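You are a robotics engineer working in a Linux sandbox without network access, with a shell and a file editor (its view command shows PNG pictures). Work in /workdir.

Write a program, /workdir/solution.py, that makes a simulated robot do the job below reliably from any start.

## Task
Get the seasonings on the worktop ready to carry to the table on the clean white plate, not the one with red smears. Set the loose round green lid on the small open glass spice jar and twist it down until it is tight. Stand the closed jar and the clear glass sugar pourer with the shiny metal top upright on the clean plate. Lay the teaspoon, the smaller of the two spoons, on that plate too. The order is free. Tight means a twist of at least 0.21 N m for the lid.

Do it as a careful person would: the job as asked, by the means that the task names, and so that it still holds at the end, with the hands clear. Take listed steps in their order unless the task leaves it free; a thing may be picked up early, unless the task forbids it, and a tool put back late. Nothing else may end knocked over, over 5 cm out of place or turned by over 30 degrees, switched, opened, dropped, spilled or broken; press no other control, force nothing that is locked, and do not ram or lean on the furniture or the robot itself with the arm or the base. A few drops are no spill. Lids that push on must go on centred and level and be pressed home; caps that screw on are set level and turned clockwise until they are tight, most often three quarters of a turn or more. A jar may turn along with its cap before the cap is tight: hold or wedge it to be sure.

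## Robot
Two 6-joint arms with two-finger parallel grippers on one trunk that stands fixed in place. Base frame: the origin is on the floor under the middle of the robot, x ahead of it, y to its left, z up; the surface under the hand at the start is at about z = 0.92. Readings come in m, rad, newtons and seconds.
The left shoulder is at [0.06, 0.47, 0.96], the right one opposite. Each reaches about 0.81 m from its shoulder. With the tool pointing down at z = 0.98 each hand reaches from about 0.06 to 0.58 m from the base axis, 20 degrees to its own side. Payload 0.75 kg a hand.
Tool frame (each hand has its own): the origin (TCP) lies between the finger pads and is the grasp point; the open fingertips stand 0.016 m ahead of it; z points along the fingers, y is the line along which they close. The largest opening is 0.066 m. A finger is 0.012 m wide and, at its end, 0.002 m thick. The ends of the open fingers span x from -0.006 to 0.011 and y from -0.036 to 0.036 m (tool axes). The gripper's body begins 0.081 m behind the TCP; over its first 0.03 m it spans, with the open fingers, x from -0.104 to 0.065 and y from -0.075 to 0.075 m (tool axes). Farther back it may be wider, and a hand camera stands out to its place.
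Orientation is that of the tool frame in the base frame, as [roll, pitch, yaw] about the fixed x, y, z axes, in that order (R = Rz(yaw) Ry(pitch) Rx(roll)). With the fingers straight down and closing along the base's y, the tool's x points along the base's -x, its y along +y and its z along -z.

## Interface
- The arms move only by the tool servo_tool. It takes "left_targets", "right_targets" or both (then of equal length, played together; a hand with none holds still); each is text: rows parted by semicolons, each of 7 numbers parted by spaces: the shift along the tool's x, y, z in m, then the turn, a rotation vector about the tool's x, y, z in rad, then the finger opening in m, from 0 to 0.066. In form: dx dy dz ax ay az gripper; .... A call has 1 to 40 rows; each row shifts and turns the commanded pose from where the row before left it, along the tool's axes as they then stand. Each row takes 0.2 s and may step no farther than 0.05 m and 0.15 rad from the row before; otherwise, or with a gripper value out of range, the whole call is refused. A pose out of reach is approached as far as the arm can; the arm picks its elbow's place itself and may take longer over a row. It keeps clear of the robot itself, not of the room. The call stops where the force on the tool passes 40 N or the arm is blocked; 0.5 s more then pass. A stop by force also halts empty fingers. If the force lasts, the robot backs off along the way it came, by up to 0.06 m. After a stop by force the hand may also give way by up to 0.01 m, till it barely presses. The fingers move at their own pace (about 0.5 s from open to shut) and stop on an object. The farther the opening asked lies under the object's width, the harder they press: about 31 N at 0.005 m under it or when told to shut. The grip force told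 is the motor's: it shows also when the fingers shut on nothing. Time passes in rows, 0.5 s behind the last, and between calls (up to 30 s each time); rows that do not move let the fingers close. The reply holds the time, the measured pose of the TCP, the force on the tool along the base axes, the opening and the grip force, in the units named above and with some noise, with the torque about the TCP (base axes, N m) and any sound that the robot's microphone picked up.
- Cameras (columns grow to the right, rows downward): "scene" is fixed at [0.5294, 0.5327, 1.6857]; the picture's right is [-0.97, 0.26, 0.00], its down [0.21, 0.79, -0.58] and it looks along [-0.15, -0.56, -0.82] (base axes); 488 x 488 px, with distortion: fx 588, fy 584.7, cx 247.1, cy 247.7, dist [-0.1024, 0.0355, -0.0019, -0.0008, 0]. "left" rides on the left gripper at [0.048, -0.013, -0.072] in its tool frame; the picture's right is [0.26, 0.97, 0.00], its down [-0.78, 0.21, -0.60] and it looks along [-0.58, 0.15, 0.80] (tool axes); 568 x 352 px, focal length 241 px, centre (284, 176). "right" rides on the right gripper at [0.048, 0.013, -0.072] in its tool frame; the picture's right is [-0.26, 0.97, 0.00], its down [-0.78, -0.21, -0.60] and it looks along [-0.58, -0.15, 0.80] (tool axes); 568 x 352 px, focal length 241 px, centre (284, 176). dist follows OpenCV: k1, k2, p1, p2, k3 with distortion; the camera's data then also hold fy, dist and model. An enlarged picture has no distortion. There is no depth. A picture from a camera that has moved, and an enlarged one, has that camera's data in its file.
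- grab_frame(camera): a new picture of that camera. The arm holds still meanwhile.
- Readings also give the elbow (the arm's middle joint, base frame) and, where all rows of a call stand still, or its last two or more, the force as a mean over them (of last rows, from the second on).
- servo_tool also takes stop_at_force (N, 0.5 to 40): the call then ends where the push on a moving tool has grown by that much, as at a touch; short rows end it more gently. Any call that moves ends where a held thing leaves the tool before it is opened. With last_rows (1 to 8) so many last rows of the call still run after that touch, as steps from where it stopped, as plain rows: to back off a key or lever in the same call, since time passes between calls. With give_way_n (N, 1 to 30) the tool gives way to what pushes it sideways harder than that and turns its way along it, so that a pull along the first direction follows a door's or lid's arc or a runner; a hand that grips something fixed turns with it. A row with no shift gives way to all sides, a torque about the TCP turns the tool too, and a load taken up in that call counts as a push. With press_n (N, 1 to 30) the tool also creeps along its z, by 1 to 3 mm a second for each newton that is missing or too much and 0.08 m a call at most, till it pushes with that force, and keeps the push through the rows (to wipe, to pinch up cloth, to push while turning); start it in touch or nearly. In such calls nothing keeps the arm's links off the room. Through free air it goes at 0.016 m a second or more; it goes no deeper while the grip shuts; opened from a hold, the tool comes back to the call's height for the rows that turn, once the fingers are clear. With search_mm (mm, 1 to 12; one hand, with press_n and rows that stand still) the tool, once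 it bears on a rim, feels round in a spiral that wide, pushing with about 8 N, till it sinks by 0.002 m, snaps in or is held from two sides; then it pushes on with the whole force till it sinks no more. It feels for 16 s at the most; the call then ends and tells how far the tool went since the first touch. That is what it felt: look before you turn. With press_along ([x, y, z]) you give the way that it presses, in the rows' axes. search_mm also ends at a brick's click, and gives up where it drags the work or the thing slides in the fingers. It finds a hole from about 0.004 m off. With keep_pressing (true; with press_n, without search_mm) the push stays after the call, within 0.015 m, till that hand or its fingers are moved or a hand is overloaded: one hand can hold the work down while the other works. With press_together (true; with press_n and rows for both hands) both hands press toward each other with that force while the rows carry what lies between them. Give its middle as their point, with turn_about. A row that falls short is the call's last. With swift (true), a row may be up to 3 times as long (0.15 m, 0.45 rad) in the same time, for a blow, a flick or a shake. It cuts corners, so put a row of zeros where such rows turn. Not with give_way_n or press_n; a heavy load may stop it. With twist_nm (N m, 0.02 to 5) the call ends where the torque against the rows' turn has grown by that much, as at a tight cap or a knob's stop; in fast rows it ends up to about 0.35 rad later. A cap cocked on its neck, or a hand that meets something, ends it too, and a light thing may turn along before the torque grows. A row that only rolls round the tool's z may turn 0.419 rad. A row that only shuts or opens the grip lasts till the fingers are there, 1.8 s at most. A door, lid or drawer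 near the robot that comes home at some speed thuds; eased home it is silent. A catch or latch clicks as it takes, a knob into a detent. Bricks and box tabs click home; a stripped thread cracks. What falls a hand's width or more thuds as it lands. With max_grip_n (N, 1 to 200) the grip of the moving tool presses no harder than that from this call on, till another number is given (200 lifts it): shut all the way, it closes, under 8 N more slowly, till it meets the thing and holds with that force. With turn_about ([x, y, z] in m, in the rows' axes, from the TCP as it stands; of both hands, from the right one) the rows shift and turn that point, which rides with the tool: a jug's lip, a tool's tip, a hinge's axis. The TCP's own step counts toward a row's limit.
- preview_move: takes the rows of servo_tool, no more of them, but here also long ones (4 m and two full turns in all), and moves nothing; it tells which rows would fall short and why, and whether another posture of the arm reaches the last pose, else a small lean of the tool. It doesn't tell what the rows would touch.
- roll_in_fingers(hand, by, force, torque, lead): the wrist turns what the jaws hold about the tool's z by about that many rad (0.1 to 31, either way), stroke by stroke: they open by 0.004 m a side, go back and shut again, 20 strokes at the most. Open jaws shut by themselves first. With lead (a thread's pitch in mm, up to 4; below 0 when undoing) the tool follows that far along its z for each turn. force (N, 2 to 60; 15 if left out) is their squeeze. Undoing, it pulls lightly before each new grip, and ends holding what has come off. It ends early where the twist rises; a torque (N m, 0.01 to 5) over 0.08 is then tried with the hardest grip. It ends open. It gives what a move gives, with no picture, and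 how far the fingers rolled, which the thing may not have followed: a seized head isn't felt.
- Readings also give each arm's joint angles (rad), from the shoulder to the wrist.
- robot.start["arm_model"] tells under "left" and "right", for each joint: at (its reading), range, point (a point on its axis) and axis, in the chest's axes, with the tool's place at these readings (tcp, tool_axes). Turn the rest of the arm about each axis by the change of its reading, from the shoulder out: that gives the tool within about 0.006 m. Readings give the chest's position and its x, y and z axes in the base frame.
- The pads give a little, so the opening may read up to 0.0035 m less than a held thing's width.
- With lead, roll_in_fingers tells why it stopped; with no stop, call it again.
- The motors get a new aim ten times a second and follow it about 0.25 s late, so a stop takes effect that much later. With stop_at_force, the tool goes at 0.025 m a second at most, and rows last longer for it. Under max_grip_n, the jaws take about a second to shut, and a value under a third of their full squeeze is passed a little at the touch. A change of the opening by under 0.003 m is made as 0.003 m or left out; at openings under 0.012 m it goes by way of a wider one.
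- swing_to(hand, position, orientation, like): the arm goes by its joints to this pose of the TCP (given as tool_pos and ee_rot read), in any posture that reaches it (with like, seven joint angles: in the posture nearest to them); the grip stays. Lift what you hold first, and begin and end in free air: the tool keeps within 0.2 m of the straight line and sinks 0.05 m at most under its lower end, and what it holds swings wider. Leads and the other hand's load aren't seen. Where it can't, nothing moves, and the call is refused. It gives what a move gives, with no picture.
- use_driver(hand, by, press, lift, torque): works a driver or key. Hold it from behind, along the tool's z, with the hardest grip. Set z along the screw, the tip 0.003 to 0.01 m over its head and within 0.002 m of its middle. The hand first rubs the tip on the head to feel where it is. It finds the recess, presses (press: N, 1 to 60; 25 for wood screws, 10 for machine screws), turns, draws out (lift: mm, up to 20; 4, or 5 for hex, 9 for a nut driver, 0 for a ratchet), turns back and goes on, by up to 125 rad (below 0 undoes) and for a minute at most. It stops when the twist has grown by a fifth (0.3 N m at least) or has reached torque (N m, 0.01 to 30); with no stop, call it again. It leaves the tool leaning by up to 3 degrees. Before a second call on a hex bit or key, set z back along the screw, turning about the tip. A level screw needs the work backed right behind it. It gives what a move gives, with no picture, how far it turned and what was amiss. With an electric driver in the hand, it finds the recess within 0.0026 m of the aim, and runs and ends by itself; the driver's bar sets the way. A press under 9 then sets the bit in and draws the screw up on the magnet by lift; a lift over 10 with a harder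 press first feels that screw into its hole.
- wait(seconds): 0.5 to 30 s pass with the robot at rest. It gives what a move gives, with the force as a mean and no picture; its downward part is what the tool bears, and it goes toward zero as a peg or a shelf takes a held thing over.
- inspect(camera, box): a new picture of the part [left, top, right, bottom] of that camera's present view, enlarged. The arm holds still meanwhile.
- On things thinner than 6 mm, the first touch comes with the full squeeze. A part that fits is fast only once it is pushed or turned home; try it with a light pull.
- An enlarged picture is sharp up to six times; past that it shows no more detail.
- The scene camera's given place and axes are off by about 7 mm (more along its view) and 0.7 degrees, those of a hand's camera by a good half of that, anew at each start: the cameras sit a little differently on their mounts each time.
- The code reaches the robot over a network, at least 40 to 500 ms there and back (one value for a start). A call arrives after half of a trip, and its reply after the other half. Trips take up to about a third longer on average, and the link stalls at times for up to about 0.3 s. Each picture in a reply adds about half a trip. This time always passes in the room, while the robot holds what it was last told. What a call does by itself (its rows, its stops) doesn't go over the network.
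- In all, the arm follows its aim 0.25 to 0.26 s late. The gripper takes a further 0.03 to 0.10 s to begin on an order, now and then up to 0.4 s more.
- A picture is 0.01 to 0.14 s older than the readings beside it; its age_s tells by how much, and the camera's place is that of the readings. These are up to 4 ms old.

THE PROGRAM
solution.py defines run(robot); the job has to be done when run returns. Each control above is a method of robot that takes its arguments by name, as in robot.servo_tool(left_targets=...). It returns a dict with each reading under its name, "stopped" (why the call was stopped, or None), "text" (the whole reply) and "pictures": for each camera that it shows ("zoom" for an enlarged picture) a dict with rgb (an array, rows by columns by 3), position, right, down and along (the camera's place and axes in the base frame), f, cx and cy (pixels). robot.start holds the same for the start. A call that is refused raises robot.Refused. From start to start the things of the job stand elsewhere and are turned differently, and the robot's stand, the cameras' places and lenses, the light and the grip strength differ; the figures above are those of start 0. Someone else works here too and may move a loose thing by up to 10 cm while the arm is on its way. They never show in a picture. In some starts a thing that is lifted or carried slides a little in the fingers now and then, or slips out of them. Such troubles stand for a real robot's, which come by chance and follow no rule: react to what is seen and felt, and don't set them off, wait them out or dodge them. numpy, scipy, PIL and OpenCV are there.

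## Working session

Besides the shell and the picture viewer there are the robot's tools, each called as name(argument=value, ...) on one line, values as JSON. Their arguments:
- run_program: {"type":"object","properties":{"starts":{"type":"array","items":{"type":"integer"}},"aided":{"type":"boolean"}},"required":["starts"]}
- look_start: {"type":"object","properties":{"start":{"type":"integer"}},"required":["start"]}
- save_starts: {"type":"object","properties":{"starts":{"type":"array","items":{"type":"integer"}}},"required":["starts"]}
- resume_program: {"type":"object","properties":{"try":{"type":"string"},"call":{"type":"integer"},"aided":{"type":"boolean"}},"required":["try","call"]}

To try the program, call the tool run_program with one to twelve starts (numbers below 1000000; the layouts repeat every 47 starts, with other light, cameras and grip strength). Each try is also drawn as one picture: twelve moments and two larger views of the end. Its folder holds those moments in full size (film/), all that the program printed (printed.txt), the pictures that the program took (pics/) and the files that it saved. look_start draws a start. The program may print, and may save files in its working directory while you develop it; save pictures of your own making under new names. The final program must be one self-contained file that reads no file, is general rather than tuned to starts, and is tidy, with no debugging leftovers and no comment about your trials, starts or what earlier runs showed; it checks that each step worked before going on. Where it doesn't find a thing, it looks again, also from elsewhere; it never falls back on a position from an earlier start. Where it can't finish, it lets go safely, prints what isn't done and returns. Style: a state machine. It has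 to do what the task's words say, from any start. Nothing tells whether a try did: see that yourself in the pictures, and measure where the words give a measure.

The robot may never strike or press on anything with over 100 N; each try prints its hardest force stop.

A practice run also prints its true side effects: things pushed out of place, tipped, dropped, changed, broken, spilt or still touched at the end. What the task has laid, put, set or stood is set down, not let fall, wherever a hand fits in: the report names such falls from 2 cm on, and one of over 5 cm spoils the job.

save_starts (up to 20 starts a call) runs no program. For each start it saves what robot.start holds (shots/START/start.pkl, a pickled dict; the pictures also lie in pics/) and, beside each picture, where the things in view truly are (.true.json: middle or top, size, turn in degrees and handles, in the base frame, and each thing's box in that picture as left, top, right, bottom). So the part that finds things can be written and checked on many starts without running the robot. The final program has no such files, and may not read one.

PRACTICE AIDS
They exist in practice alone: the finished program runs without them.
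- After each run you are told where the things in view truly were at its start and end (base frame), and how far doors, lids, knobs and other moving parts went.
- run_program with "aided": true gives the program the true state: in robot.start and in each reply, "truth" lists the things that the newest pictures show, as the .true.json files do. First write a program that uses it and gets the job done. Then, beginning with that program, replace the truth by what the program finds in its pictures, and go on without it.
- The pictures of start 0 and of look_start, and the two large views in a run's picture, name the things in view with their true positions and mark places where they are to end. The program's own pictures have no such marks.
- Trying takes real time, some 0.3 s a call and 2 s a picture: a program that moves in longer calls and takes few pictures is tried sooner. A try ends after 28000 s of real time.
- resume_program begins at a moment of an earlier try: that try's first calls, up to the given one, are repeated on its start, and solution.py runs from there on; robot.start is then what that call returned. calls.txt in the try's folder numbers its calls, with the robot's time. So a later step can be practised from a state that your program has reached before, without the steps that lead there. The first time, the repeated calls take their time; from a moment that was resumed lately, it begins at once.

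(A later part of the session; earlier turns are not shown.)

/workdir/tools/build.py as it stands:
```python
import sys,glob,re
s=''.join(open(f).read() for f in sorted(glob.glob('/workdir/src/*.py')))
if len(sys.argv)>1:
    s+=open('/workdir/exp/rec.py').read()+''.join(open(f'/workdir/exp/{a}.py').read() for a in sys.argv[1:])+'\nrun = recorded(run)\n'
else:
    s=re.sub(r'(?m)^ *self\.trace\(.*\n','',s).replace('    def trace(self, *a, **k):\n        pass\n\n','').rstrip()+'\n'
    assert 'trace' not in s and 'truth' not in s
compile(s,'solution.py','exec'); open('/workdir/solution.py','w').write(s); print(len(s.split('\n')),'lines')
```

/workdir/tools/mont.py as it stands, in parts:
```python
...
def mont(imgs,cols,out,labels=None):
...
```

```bash
cd /workdir && python3 tools/build.py && cp solution.py final_v3.py && rm -rf src_ctx12 && cp -r src src_ctx12 && wc solution.py && grep -n -i -E "truth|trace|debug|open\(|pickle|imwrite|\.save\(" solution.py | head -20; ls
```

```text
1698 lines
 1697 10814 87235 solution.py
exp
final_candidate1.py
final_v1.py
final_v2.py
final_v3.py
pics
runs
shots
solution.py
src
src_ctx10
src_ctx11
src_ctx12
src_ctx5
src_ctx6
src_ctx7
src_ctx8
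src_ctx9
start0
tools
view
```

```bash
cd /workdir && cat tools/build.py && cat tools/mont.py
```

```text
import sys,glob,re
s=''.join(open(f).read() for f in sorted(glob.glob('/workdir/src/*.py')))
if len(sys.argv)>1:
    s+=open('/workdir/exp/rec.py').read()+''.join(open(f'/workdir/exp/{a}.py').read() for a in sys.argv[1:])+'\nrun = recorded(run)\n'
else:
    s=re.sub(r'(?m)^ *self\.trace\(.*\n','',s).replace('    def trace(self, *a, **k):\n        pass\n\n','').rstrip()+'\n'
    assert 'trace' not in s and 'truth' not in s
compile(s,'solution.py','exec'); open('/workdir/solution.py','w').write(s); print(len(s.split('\n')),'lines')
import sys,cv2,numpy as np
def mont(imgs,cols,out,labels=None):
    h=max(i.shape[0] for i in imgs); w=max(i.shape[1] for i in imgs)
    rows=(len(imgs)+cols-1)//cols
    M=np.zeros((rows*h,cols*w,3),np.uint8)
    for k,i in enumerate(imgs):
        i=i.copy()
        if i.ndim==2: i=cv2.cvtColor(i,cv2.COLOR_GRAY2BGR)
        if labels: 
            cv2.putText(i,str(labels[k]),(4,18),0,0.6,(0,0,0),3);cv2.putText(i,str(labels[k]),(4,18),0,0.6,(0,255,255),1)
        M[k//cols*h:k//cols*h+i.shape[0],k%cols*w:k%cols*w+i.shape[1]]=i
    cv2.imwrite(out,M)
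if __name__=='__main__':
    out=sys.argv[1]; cols=int(sys.argv[2]); fs=sys.argv[3:]
    mont([cv2.imread(f) for f in fs],cols,out,[f[-28:] for f in fs])
```

```bash
cd /workdir; cmp solution.py final_v3.py && echo same
```

```text
same
```

run_program(starts=[8007,8017,8022,8023,8028,8030])

```text
start 8007: the program ran to its end; ended at 532 s after 321 calls; force stops 0; side effects: none; picture: runs/058_start8007/film.png
truly, at the start (base frame, m): teaspoon middle [0.306, -0.177, 0.927], turned 135.0 degrees; side plate middle [0.342, 0.203, 0.93], turned -178.0 degrees; spice jar middle [0.483, -0.149, 0.97], turned 86.0 degrees; sugar pourer middle [0.569, -0.013, 0.987], turned 46.0 degrees; lid middle [0.43, -0.25, 0.929], turned -90.0 degrees; coffee tin lid middle [0.605, -0.145, 0.988], turned -90.0 degrees; dishwasher tablet middle [0.547, -0.242, 0.931], turned -86.0 degrees; tumbler middle [0.555, 0.295, 0.966], turned -90.0 degrees; mug middle [0.598, 0.175, 0.967], turned 155.0 degrees; dishwasher tablet middle [0.546, -0.283, 0.931], turned -96.0 degrees; ground coffee tin middle [0.605, -0.145, 0.955], turned -90.0 degrees; tablet dish middle [0.565, -0.28, 0.934], turned -90.0 degrees; dishwasher tablet middle [0.585, -0.26, 0.931], turned -82.0 degrees; dishwasher tablet middle [0.582, -0.312, 0.931], turned -102.0 degrees
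truly, at the end (base frame, m): teaspoon middle [0.297, 0.196, 0.937], turned 101.0 degrees; side plate middle [0.342, 0.203, 0.93], turned -178.0 degrees; spice jar middle [0.347, 0.239, 0.976], turned 119.0 degrees; sugar pourer middle [0.349, 0.175, 0.994], turned 70.0 degrees; lid middle [0.347, 0.239, 1.021], turned -15.0 degrees; spoon middle [0.35, 0.55, 0.929], turned -90.0 degrees
truly, parts that move: kitchen scale tare button slides from 0 (shut) to 2 (open) mm: -0 at the start, -0 to -0 on the way, -0 at the end; kettle lid turns from 0 (shut) to 82 (open) degrees: -0 at the start, -0 to -0 on the way, -0 at the end; kettle switch turns from 0 (shut) to 14 (open) degrees: 0 at the start, 0 to 0 on the way, 0 at the end; top drawer slides from 0 (shut) to 585 (open) mm: 0 at the start, 0 to 0 on the way, 0 at the end; left hot plate heat dial turns from 210 (shut) to 0 (open) degrees: 210 at the start, 210 to 210 on the way, 210 at the end; store cupboard drawer slides from 0 (shut) to 585 (open) mm: 0 at the start, 0 to 0 on the way, 0 at the end

start 8017: the program ran to its end; ended at 441 s after 297 calls; force stops 0; side effects: none; picture: runs/058_start8017/film.png
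truly, at the start (base frame, m): teaspoon middle [0.404, -0.019, 0.927], turned -59.0 degrees; side plate middle [0.432, 0.287, 0.93], turned 9.0 degrees; spice jar middle [0.513, -0.111, 0.97], turned -77.0 degrees; sugar pourer middle [0.538, 0.024, 0.987], turned 136.0 degrees; lid middle [0.48, -0.2, 0.929], turned -90.0 degrees; dishwasher tablet middle [0.597, -0.192, 0.931], turned -86.0 degrees; coffee tin lid middle [0.655, -0.095, 0.988], turned -90.0 degrees; dishwasher tablet middle [0.596, -0.233, 0.931], turned -96.0 degrees; ground coffee tin middle [0.655, -0.095, 0.955], turned -90.0 degrees; tablet dish middle [0.615, -0.23, 0.934], turned -90.0 degrees; dishwasher tablet middle [0.635, -0.21, 0.931], turned -82.0 degrees; mug middle [0.648, 0.225, 0.967], turned 155.0 degrees; tumbler middle [0.605, 0.345, 0.966], turned -90.0 degrees
truly, at the end (base frame, m): teaspoon middle [0.39, 0.281, 0.937], turned 102.0 degrees; side plate middle [0.432, 0.287, 0.93], turned 9.0 degrees; spice jar middle [0.445, 0.323, 0.976], turned -32.0 degrees; sugar pourer middle [0.447, 0.26, 0.994], turned 152.0 degrees; lid middle [0.445, 0.323, 1.021], turned -60.0 degrees
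truly, parts that move: top drawer slides from 0 (shut) to 585 (open) mm: 0 at the start, 0 to 0 on the way, 0 at the end; kitchen scale tare button slides from 0 (shut) to 2 (open) mm: -0 at the start, -0 to -0 on the way, -0 at the end; kettle switch turns from 0 (shut) to 14 (open) degrees: 0 at the start, 0 to 0 on the way, 0 at the end; kettle lid turns from 0 (shut) to 82 (open) degrees: -0 at the start, -0 to -0 on the way, -0 at the end; left hot plate heat dial turns from 210 (shut) to 0 (open) degrees: 210 at the start, 210 to 210 on the way, 210 at the end; second drawer slides from 0 (shut) to 585 (open) mm: 0 at the start, 0 to 0 on the way, 0 at the end; store cupboard drawer slides from 0 (shut) to 585 (open) mm: 0 at the start, 0 to 0 on the way, 0 at the end

start 8022: the program ran to its end; ended at 449 s after 296 calls; force stops 0; side effects: none; picture: runs/058_start8022/film.png
truly, at the start (base frame, m): teaspoon middle [0.381, 0.023, 0.927], turned 148.0 degrees; side plate middle [0.416, 0.281, 0.93], turned -176.0 degrees; spice jar middle [0.47, -0.123, 0.97], turned 162.0 degrees; sugar pourer middle [0.52, 0.018, 0.987], turned 83.0 degrees; lid middle [0.48, -0.2, 0.929], turned -90.0 degrees; tumbler middle [0.605, 0.345, 0.966], turned -90.0 degrees; dishwasher tablet middle [0.597, -0.192, 0.931], turned -86.0 degrees; mug middle [0.648, 0.225, 0.967], turned 155.0 degrees; coffee tin lid middle [0.655, -0.095, 0.988], turned -90.0 degrees; dishwasher tablet middle [0.596, -0.233, 0.931], turned -96.0 degrees; ground coffee tin middle [0.655, -0.095, 0.955], turned -90.0 degrees; tablet dish middle [0.615, -0.23, 0.934], turned -90.0 degrees; spoon middle [0.4, 0.6, 0.929], turned -90.0 degrees; dishwasher tablet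 middle [0.635, -0.21, 0.931], turned -82.0 degrees
truly, at the end (base frame, m): teaspoon middle [0.371, 0.274, 0.937], turned 101.0 degrees; side plate middle [0.416, 0.281, 0.93], turned -176.0 degrees; spice jar middle [0.415, 0.32, 0.976], turned -158.0 degrees; sugar pourer middle [0.431, 0.253, 0.994], turned 97.0 degrees; lid middle [0.415, 0.32, 1.021], turned 19.0 degrees
truly, parts that move: kitchen scale tare button slides from 0 (shut) to 2 (open) mm: -0 at the start, -0 to -0 on the way, -0 at the end; top drawer slides from 0 (shut) to 585 (open) mm: 0 at the start, 0 to 0 on the way, 0 at the end; kettle switch turns from 0 (shut) to 14 (open) degrees: 0 at the start, 0 to 0 on the way, 0 at the end; kettle lid turns from 0 (shut) to 82 (open) degrees: -0 at the start, -0 to -0 on the way, -0 at the end; left hot plate heat dial turns from 210 (shut) to 0 (open) degrees: 210 at the start, 210 to 210 on the way, 210 at the end

start 8023: the program ran to its end; ended at 554 s after 320 calls; force stops 0; side effects: none; picture: runs/058_start8023/film.png
truly, at the start (base frame, m): teaspoon middle [0.368, -0.042, 0.927], turned 31.0 degrees; side plate middle [0.361, 0.242, 0.93], turned 179.0 degrees; spice jar middle [0.5, -0.098, 0.97], turned 161.0 degrees; sugar pourer middle [0.593, -0.023, 0.987], turned -54.0 degrees; lid middle [0.43, -0.25, 0.929], turned -90.0 degrees; coffee tin lid middle [0.605, -0.145, 0.988], turned -90.0 degrees; dishwasher tablet middle [0.547, -0.242, 0.931], turned -86.0 degrees; ground coffee tin middle [0.605, -0.145, 0.955], turned -90.0 degrees; mug middle [0.598, 0.175, 0.967], turned 155.0 degrees; tumbler middle [0.555, 0.295, 0.966], turned -90.0 degrees; dishwasher tablet middle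 [0.546, -0.283, 0.931], turned -96.0 degrees; tablet dish middle [0.565, -0.28, 0.934], turned -90.0 degrees; dishwasher tablet middle [0.585, -0.26, 0.931], turned -82.0 degrees; dishwasher tablet middle [0.582, -0.312, 0.931], turned -102.0 degrees
truly, at the end (base frame, m): teaspoon middle [0.324, 0.235, 0.936], turned 101.0 degrees; side plate middle [0.361, 0.242, 0.93], turned 179.0 degrees; spice jar middle [0.371, 0.279, 0.976], turned -109.0 degrees; sugar pourer middle [0.378, 0.214, 0.994], turned -49.0 degrees; lid middle [0.371, 0.279, 1.021], turned 46.0 degrees; spoon middle [0.35, 0.55, 0.929], turned -90.0 degrees
truly, parts that move: kitchen scale tare button slides from 0 (shut) to 2 (open) mm: -0 at the start, -0 to -0 on the way, -0 at the end; kettle lid turns from 0 (shut) to 82 (open) degrees: -0 at the start, -0 to -0 on the way, -0 at the end; kettle switch turns from 0 (shut) to 14 (open) degrees: 0 at the start, 0 to 0 on the way, 0 at the end; top drawer slides from 0 (shut) to 585 (open) mm: 0 at the start, 0 to 0 on the way, 0 at the end; left hot plate heat dial turns from 210 (shut) to 0 (open) degrees: 210 at the start, 210 to 210 on the way, 210 at the end; store cupboard drawer slides from 0 (shut) to 585 (open) mm: 0 at the start, 0 to 0 on the way, 0 at the end
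In lay_spoon: the right arm was stopped: stopped in row 23 (right hand): the held thing left the tool; the commanded pose is now the measured one.

start 8028: the program ran to its end; ended at 548 s after 379 calls; force stops 0; side effects: none; picture: runs/058_start8028/film.png
truly, at the start (base frame, m): teaspoon middle [0.304, 0.028, 0.927], turned -57.0 degrees; side plate middle [0.383, 0.23, 0.93], turned -76.0 degrees; spice jar middle [0.475, -0.131, 0.97], turned -58.0 degrees; sugar pourer middle [0.503, -0.014, 0.987], turned 85.0 degrees; lid middle [0.43, -0.2, 0.929], turned -90.0 degrees; dishwasher tablet middle [0.547, -0.192, 0.931], turned -86.0 degrees; coffee tin lid middle [0.605, -0.095, 0.988], turned -90.0 degrees; dishwasher tablet middle [0.546, -0.233, 0.931], turned -96.0 degrees; ground coffee tin middle [0.605, -0.095, 0.955], turned -90.0 degrees; tablet dish middle [0.565, -0.23, 0.934], turned -90.0 degrees; dishwasher tablet middle [0.585, -0.21, 0.931], turned -82.0 degrees; mug middle [0.598, 0.225, 0.967], turned 155.0 degrees; dishwasher tablet middle [0.582, -0.262, 0.931], turned -102.0 degrees; tumbler middle [0.555, 0.345, 0.966], turned -90.0 degrees
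truly, at the end (base frame, m): teaspoon middle [0.339, 0.22, 0.937], turned 101.0 degrees; side plate middle [0.383, 0.23, 0.93], turned -76.0 degrees; spice jar middle [0.383, 0.271, 0.976], turned -21.0 degrees; sugar pourer middle [0.398, 0.204, 0.994], turned 94.0 degrees; lid middle [0.383, 0.271, 1.021], turned -56.0 degrees
truly, parts that move: kitchen scale tare button slides from 0 (shut) to 2 (open) mm: -0 at the start, -0 to -0 on the way, -0 at the end; top drawer slides from 0 (shut) to 585 (open) mm: 0 at the start, 0 to 0 on the way, 0 at the end; kettle switch turns from 0 (shut) to 14 (open) degrees: 0 at the start, 0 to 0 on the way, 0 at the end; kettle lid turns from 0 (shut) to 82 (open) degrees: -0 at the start, -0 to -0 on the way, -0 at the end; left hot plate heat dial turns from 210 (shut) to 0 (open) degrees: 210 at the start, 210 to 210 on the way, 210 at the end; right hot plate heat dial turns from 210 (shut) to 0 (open) degrees: 210 at the start, 210 to 210 on the way, 210 at the end; second drawer slides from 0 (shut) to 585 (open) mm: 0 at the start, 0 to 0 on the way, 0 at the end
In seat_lid: the lid has tipped in the fingers.

start 8030: the program ran to its end; ended at 379 s after 287 calls; force stops 0; side effects: none; picture: runs/058_start8030/film.png
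truly, at the start (base frame, m): teaspoon middle [0.311, 0.024, 0.927], turned 138.0 degrees; side plate middle [0.384, 0.216, 0.93], turned 176.0 degrees; spice jar middle [0.453, -0.055, 0.97], turned -163.0 degrees; sugar pourer middle [0.615, -0.013, 0.987], turned 5.0 degrees; lid middle [0.43, -0.25, 0.929], turned -90.0 degrees; tumbler middle [0.555, 0.295, 0.966], turned -90.0 degrees; mug middle [0.598, 0.175, 0.967], turned 155.0 degrees; coffee tin lid middle [0.605, -0.145, 0.988], turned -90.0 degrees; dishwasher tablet middle [0.547, -0.242, 0.931], turned -86.0 degrees; ground coffee tin middle [0.605, -0.145, 0.955], turned -90.0 degrees; spoon middle [0.35, 0.55, 0.929], turned -90.0 degrees; dishwasher tablet middle [0.546, -0.283, 0.931], turned -96.0 degrees; espresso cup middle [0.605, 0.39, 0.948], turned -140.0 degrees; tablet dish middle [0.565, -0.28, 0.934], turned -90.0 degrees; dishwasher tablet middle [0.585, -0.26, 0.931], turned -82.0 degrees; mug middle [0.565, 0.485, 0.967], turned -55.0 degrees
truly, at the end (base frame, m): teaspoon middle [0.34, 0.207, 0.937], turned 101.0 degrees; side plate middle [0.384, 0.216, 0.93], turned 176.0 degrees; spice jar middle [0.382, 0.251, 0.976], turned -140.0 degrees; sugar pourer middle [0.39, 0.189, 0.994], turned 28.0 degrees; lid middle [0.382, 0.251, 1.021], turned -19.0 degrees; spoon middle [0.35, 0.55, 0.929], turned -90.0 degrees
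truly, parts that move: kitchen scale tare button slides from 0 (shut) to 2 (open) mm: -0 at the start, -0 to -0 on the way, -0 at the end; kettle lid turns from 0 (shut) to 82 (open) degrees: -0 at the start, -0 to -0 on the way, -0 at the end; kettle switch turns from 0 (shut) to 14 (open) degrees: 0 at the start, 0 to 0 on the way, 0 at the end; top drawer slides from 0 (shut) to 585 (open) mm: 0 at the start, 0 to 0 on the way, 0 at the end; left hot plate heat dial turns from 210 (shut) to 0 (open) degrees: 210 at the start, 210 to 210 on the way, 210 at the end; second drawer slides from 0 (shut) to 585 (open) mm: 0 at the start, 0 to 0 on the way, 0 at the end
```

```bash
cd /workdir; for d in runs/058_*; do echo == $d; cat $d/printed.txt; done; python3 - <<'E'
import glob,sys,cv2
sys.path.insert(0,'tools')
from mont import mont
ds=sorted(glob.glob('runs/058_*'))
ims=[cv2.imread(sorted(glob.glob(d+'/pics/*zoom*.png'))[-11]) for d in ds]
print([i.shape for i in ims])
mont(ims,3,'view/end058.png',[d[-9:] for d in ds])
E
```

```text
== runs/058_start8007
== runs/058_start8017
== runs/058_start8022
== runs/058_start8023
In lay_spoon: the right arm was stopped: stopped in row 23 (right hand): the held thing left the tool; the commanded pose is now the measured one.
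== runs/058_start8028
In seat_lid: the lid has tipped in the fingers.
== runs/058_start8030
[(352, 568, 3), (352, 568, 3), (352, 568, 3), (352, 568, 3), (352, 568, 3), (352, 568, 3)]
```

View /workdir/view/end058.png

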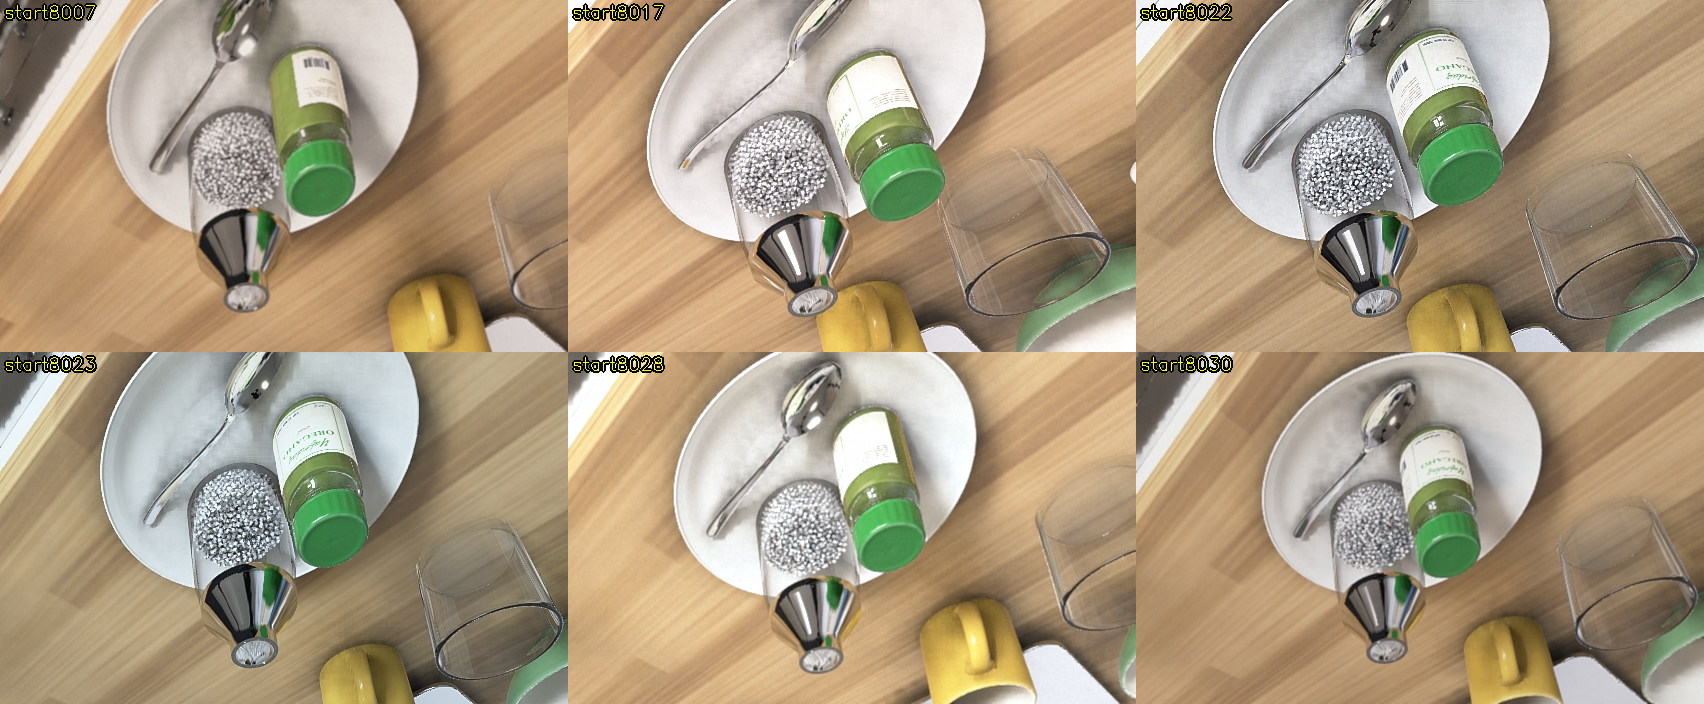

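run_program(starts=[8033,8035,7997,7998,8002,8036])

```text
start 8033: the program ran to its end; ended at 530 s after 349 calls; force stops 0; side effects: none; picture: runs/059_start8033/film.png
truly, at the start (base frame, m): teaspoon middle [0.374, -0.192, 0.927], turned -168.0 degrees; side plate middle [0.396, 0.167, 0.93], turned -9.0 degrees; spice jar middle [0.496, -0.066, 0.97], turned 59.0 degrees; sugar pourer middle [0.649, -0.039, 0.987], turned 67.0 degrees; lid middle [0.48, -0.3, 0.929], turned -90.0 degrees; tumbler middle [0.605, 0.245, 0.966], turned -90.0 degrees; mug middle [0.648, 0.125, 0.967], turned 155.0 degrees; coffee tin lid middle [0.655, -0.195, 0.988], turned -90.0 degrees; dishwasher tablet middle [0.597, -0.292, 0.931], turned -86.0 degrees; spoon middle [0.4, 0.5, 0.929], turned -90.0 degrees; dishwasher tablet middle [0.596, -0.333, 0.931], turned -96.0 degrees; ground coffee tin middle [0.655, -0.195, 0.955], turned -90.0 degrees
truly, at the end (base frame, m): teaspoon middle [0.349, 0.158, 0.938], turned 103.0 degrees; side plate middle [0.396, 0.167, 0.93], turned -9.0 degrees; spice jar middle [0.398, 0.204, 0.976], turned 75.0 degrees; sugar pourer middle [0.41, 0.141, 0.994], turned 96.0 degrees; lid middle [0.398, 0.204, 1.021], turned 4.0 degrees; spoon middle [0.4, 0.5, 0.929], turned -90.0 degrees
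truly, parts that move: kitchen scale tare button slides from 0 (shut) to 2 (open) mm: -0 at the start, -0 to -0 on the way, -0 at the end; top drawer slides from 0 (shut) to 585 (open) mm: 0 at the start, 0 to 0 on the way, 0 at the end; kettle switch turns from 0 (shut) to 14 (open) degrees: 0 at the start, 0 to 0 on the way, 0 at the end; left hot plate heat dial turns from 210 (shut) to 0 (open) degrees: 210 at the start, 210 to 210 on the way, 210 at the end; kettle lid turns from 0 (shut) to 82 (open) degrees: -0 at the start, -0 to -0 on the way, -0 at the end; store cupboard drawer slides from 0 (shut) to 585 (open) mm: 0 at the start, 0 to 0 on the way, 0 at the end; second drawer slides from 0 (shut) to 585 (open) mm: 0 at the start, 0 to 0 on the way, 0 at the end

start 8035: the program ran to its end; ended at 495 s after 306 calls; force stops 0; side effects: none; picture: runs/059_start8035/film.png
truly, at the start (base frame, m): teaspoon middle [0.386, -0.023, 0.927], turned -119.0 degrees; side plate middle [0.4, 0.218, 0.93], turned 106.0 degrees; spice jar middle [0.503, -0.233, 0.97], turned 168.0 degrees; sugar pourer middle [0.631, -0.003, 0.987], turned -66.0 degrees; lid middle [0.48, -0.3, 0.929], turned -90.0 degrees; tumbler middle [0.605, 0.245, 0.966], turned -90.0 degrees; coffee tin lid middle [0.655, -0.195, 0.988], turned -90.0 degrees; dishwasher tablet middle [0.597, -0.292, 0.931], turned -86.0 degrees; spoon middle [0.4, 0.5, 0.929], turned -90.0 degrees; mug middle [0.648, 0.125, 0.967], turned 155.0 degrees; ground coffee tin middle [0.655, -0.195, 0.955], turned -90.0 degrees; dishwasher tablet middle [0.596, -0.333, 0.931], turned -96.0 degrees; tablet dish middle [0.615, -0.33, 0.934], turned -90.0 degrees
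truly, at the end (base frame, m): teaspoon middle [0.355, 0.21, 0.937], turned 101.0 degrees; side plate middle [0.4, 0.218, 0.93], turned 106.0 degrees; spice jar middle [0.399, 0.253, 0.976], turned -158.0 degrees; sugar pourer middle [0.41, 0.187, 0.994], turned -46.0 degrees; lid middle [0.399, 0.253, 1.021], turned -25.0 degrees; spoon middle [0.4, 0.5, 0.929], turned -90.0 degrees
truly, parts that move: kitchen scale tare button slides from 0 (shut) to 2 (open) mm: -0 at the start, -0 to -0 on the way, -0 at the end; top drawer slides from 0 (shut) to 585 (open) mm: 0 at the start, 0 to 0 on the way, 0 at the end; kettle switch turns from 0 (shut) to 14 (open) degrees: 0 at the start, 0 to 0 on the way, 0 at the end; left hot plate heat dial turns from 210 (shut) to 0 (open) degrees: 210 at the start, 210 to 210 on the way, 210 at the end; kettle lid turns from 0 (shut) to 82 (open) degrees: -0 at the start, -0 to -0 on the way, -0 at the end; store cupboard drawer slides from 0 (shut) to 585 (open) mm: 0 at the start, 0 to 0 on the way, 0 at the end

start 7997: the program ran to its end; ended at 491 s after 340 calls; force stops 0; side effects: none; picture: runs/059_start7997/film.png
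truly, at the start (base frame, m): teaspoon middle [0.489, -0.018, 0.927], turned -172.0 degrees; side plate middle [0.446, 0.161, 0.93], turned -179.0 degrees; spice jar middle [0.456, -0.128, 0.97], turned 23.0 degrees; sugar pourer middle [0.573, -0.119, 0.987], turned 7.0 degrees; lid middle [0.53, -0.25, 0.929], turned -90.0 degrees; dishwasher tablet middle [0.647, -0.242, 0.931], turned -86.0 degrees
truly, at the end (base frame, m): teaspoon middle [0.399, 0.168, 0.938], turned -103.0 degrees; side plate middle [0.446, 0.161, 0.93], turned -179.0 degrees; spice jar middle [0.456, 0.197, 0.976], turned 49.0 degrees; sugar pourer middle [0.446, 0.134, 0.994], turned 31.0 degrees; lid middle [0.456, 0.197, 1.021], turned -11.0 degrees
truly, parts that move: kitchen scale tare button slides from 0 (shut) to 2 (open) mm: -0 at the start, -0 to -0 on the way, -0 at the end; kettle switch turns from 0 (shut) to 14 (open) degrees: 0 at the start, 0 to 0 on the way, 0 at the end; top drawer slides from 0 (shut) to 585 (open) mm: 0 at the start, 0 to 0 on the way, 0 at the end; left hot plate heat dial turns from 210 (shut) to 0 (open) degrees: 210 at the start, 210 to 210 on the way, 210 at the end; kettle lid turns from 0 (shut) to 82 (open) degrees: -0 at the start, -0 to -0 on the way, -0 at the end
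In stand_pourer: the right arm was stopped: stopped in row 15 (right hand): the held thing left the tool; the commanded pose is now the measured one.

start 7998: the program ran to its end; ended at 439 s after 320 calls; force stops 0; side effects: none; picture: runs/059_start7998/film.png
truly, at the start (base frame, m): teaspoon middle [0.492, -0.03, 0.927], turned -168.0 degrees; side plate middle [0.428, 0.214, 0.93], turned 169.0 degrees; spice jar middle [0.472, -0.119, 0.97], turned 180.0 degrees; sugar pourer middle [0.64, 0.084, 0.987], turned 107.0 degrees; lid middle [0.48, -0.2, 0.929], turned -90.0 degrees; dishwasher tablet middle [0.597, -0.192, 0.931], turned -86.0 degrees; coffee tin lid middle [0.655, -0.095, 0.988], turned -90.0 degrees; dishwasher tablet middle [0.596, -0.233, 0.931], turned -96.0 degrees; tablet dish middle [0.615, -0.23, 0.934], turned -90.0 degrees; ground coffee tin middle [0.655, -0.095, 0.955], turned -90.0 degrees; dishwasher tablet middle [0.635, -0.21, 0.931], turned -82.0 degrees; mug middle [0.648, 0.225, 0.967], turned 155.0 degrees; dishwasher tablet middle [0.632, -0.262, 0.931], turned -102.0 degrees
truly, at the end (base frame, m): teaspoon middle [0.388, 0.207, 0.937], turned 101.0 degrees; side plate middle [0.428, 0.214, 0.93], turned 169.0 degrees; spice jar middle [0.452, 0.246, 0.976], turned -133.0 degrees; sugar pourer middle [0.437, 0.184, 0.994], turned 103.0 degrees; lid middle [0.452, 0.246, 1.021], turned 36.0 degrees
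truly, parts that move: top drawer slides from 0 (shut) to 585 (open) mm: 0 at the start, 0 to 0 on the way, 0 at the end; kitchen scale tare button slides from 0 (shut) to 2 (open) mm: -0 at the start, -0 to -0 on the way, -0 at the end; kettle switch turns from 0 (shut) to 14 (open) degrees: 0 at the start, 0 to 0 on the way, 0 at the end; kettle lid turns from 0 (shut) to 82 (open) degrees: -0 at the start, -0 to -0 on the way, -0 at the end; left hot plate heat dial turns from 210 (shut) to 0 (open) degrees: 210 at the start, 210 to 210 on the way, 210 at the end; second drawer slides from 0 (shut) to 585 (open) mm: 0 at the start, 0 to 0 on the way, 0 at the end; store cupboard drawer slides from 0 (shut) to 585 (open) mm: 0 at the start, 0 to 0 on the way, 0 at the end

start 8002: the program ran to its end; ended at 604 s after 391 calls; force stops 0; side effects: none; picture: runs/059_start8002/film.png
truly, at the start (base frame, m): teaspoon middle [0.478, -0.087, 0.927], turned -82.0 degrees; side plate middle [0.46, 0.15, 0.93], turned -90.0 degrees; spice jar middle [0.549, -0.175, 0.97], turned -66.0 degrees; sugar pourer middle [0.569, -0.034, 0.987], turned -31.0 degrees; lid middle [0.48, -0.25, 0.929], turned -90.0 degrees; dishwasher tablet middle [0.597, -0.242, 0.931], turned -86.0 degrees; coffee tin lid middle [0.655, -0.145, 0.988], turned -90.0 degrees; tumbler middle [0.605, 0.295, 0.966], turned -90.0 degrees; mug middle [0.648, 0.175, 0.967], turned 155.0 degrees; dishwasher tablet middle [0.596, -0.283, 0.931], turned -96.0 degrees; ground coffee tin middle [0.655, -0.145, 0.955], turned -90.0 degrees
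truly, at the end (base frame, m): teaspoon middle [0.419, 0.149, 0.937], turned 88.0 degrees; side plate middle [0.46, 0.15, 0.93], turned -90.0 degrees; spice jar middle [0.479, 0.183, 0.976], turned -46.0 degrees; sugar pourer middle [0.469, 0.122, 0.994], turned -16.0 degrees; lid middle [0.479, 0.183, 1.021], turned -15.0 degrees
truly, parts that move: kitchen scale tare button slides from 0 (shut) to 2 (open) mm: -0 at the start, -0 to -0 on the way, -0 at the end; kettle switch turns from 0 (shut) to 14 (open) degrees: 0 at the start, 0 to 0 on the way, 0 at the end; kettle lid turns from 0 (shut) to 82 (open) degrees: -0 at the start, -0 to -0 on the way, -0 at the end; top drawer slides from 0 (shut) to 585 (open) mm: 0 at the start, 0 to 0 on the way, 0 at the end; left hot plate heat dial turns from 210 (shut) to 0 (open) degrees: 210 at the start, 210 to 210 on the way, 210 at the end; second drawer slides from 0 (shut) to 585 (open) mm: 0 at the start, 0 to 0 on the way, 0 at the end; store cupboard drawer slides from 0 (shut) to 585 (open) mm: 0 at the start, 0 to 0 on the way, 0 at the end
In seat_lid: the lid has tipped in the fingers.

start 8036: the program ran to its end; ended at 538 s after 416 calls; force stops 12, the hardest at 40 N; side effects: none; picture: runs/059_start8036/film.png
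truly, at the start (base frame, m): teaspoon middle [0.317, -0.032, 0.927], turned -8.0 degrees; side plate middle [0.371, 0.137, 0.93], turned -4.0 degrees; spice jar middle [0.451, -0.09, 0.97], turned -66.0 degrees; sugar pourer middle [0.644, -0.014, 0.987], turned 71.0 degrees; lid middle [0.43, -0.25, 0.929], turned -90.0 degrees; coffee tin lid middle [0.605, -0.145, 0.988], turned -90.0 degrees; dishwasher tablet middle [0.547, -0.242, 0.931], turned -86.0 degrees; ground coffee tin middle [0.605, -0.145, 0.955], turned -90.0 degrees; dishwasher tablet middle [0.546, -0.283, 0.931], turned -96.0 degrees; tumbler middle [0.555, 0.295, 0.966], turned -90.0 degrees; mug middle [0.598, 0.175, 0.967], turned 155.0 degrees; tablet dish middle [0.565, -0.28, 0.934], turned -90.0 degrees; dishwasher tablet middle [0.585, -0.26, 0.931], turned -82.0 degrees; dishwasher tablet middle [0.582, -0.312, 0.931], turned -102.0 degrees
truly, at the end (base frame, m): teaspoon middle [0.327, 0.137, 0.937], turned 90.0 degrees; side plate middle [0.371, 0.137, 0.93], turned -4.0 degrees; spice jar middle [0.382, 0.174, 0.976], turned -51.0 degrees; sugar pourer middle [0.378, 0.107, 0.994], turned 68.0 degrees; lid middle [0.382, 0.174, 1.021], turned 64.0 degrees; spoon middle [0.35, 0.55, 0.929], turned -90.0 degrees
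truly, parts that move: kitchen scale tare button slides from 0 (shut) to 2 (open) mm: -0 at the start, -0 to -0 on the way, -0 at the end; kettle lid turns from 0 (shut) to 82 (open) degrees: -0 at the start, -0 to -0 on the way, -0 at the end; kettle switch turns from 0 (shut) to 14 (open) degrees: 0 at the start, 0 to 0 on the way, 0 at the end; top drawer slides from 0 (shut) to 585 (open) mm: 0 at the start, 0 to 0 on the way, 0 at the end; left hot plate heat dial turns from 210 (shut) to 0 (open) degrees: 210 at the start, 210 to 210 on the way, 210 at the end; second drawer slides from 0 (shut) to 585 (open) mm: 0 at the start, 0 to 0 on the way, 0 at the end; store cupboard drawer slides from 0 (shut) to 585 (open) mm: 0 at the start, 0 to 0 on the way, 0 at the end
In stand_pourer: the left arm was stopped: None.
In stand_pourer: the left arm was stopped: None.
```

```bash
cd /workdir; python3 - <<'E'
import glob,sys,cv2
sys.path.insert(0,'tools')
from mont import mont
ds=sorted(glob.glob('runs/059_*'))
ims=[cv2.imread(sorted(glob.glob(d+'/pics/*zoom*.png'))[-11]) for d in ds]
mont(ims,3,'view/end059.png',[d[-9:] for d in ds])
E
ls runs/059_start8036; grep -n -i -E "stop" runs/059_start8036/calls.txt | cut -c1-260 | head -60
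```

```text
calls.txt
film
film.png
pics
printed.txt
solution.py
```

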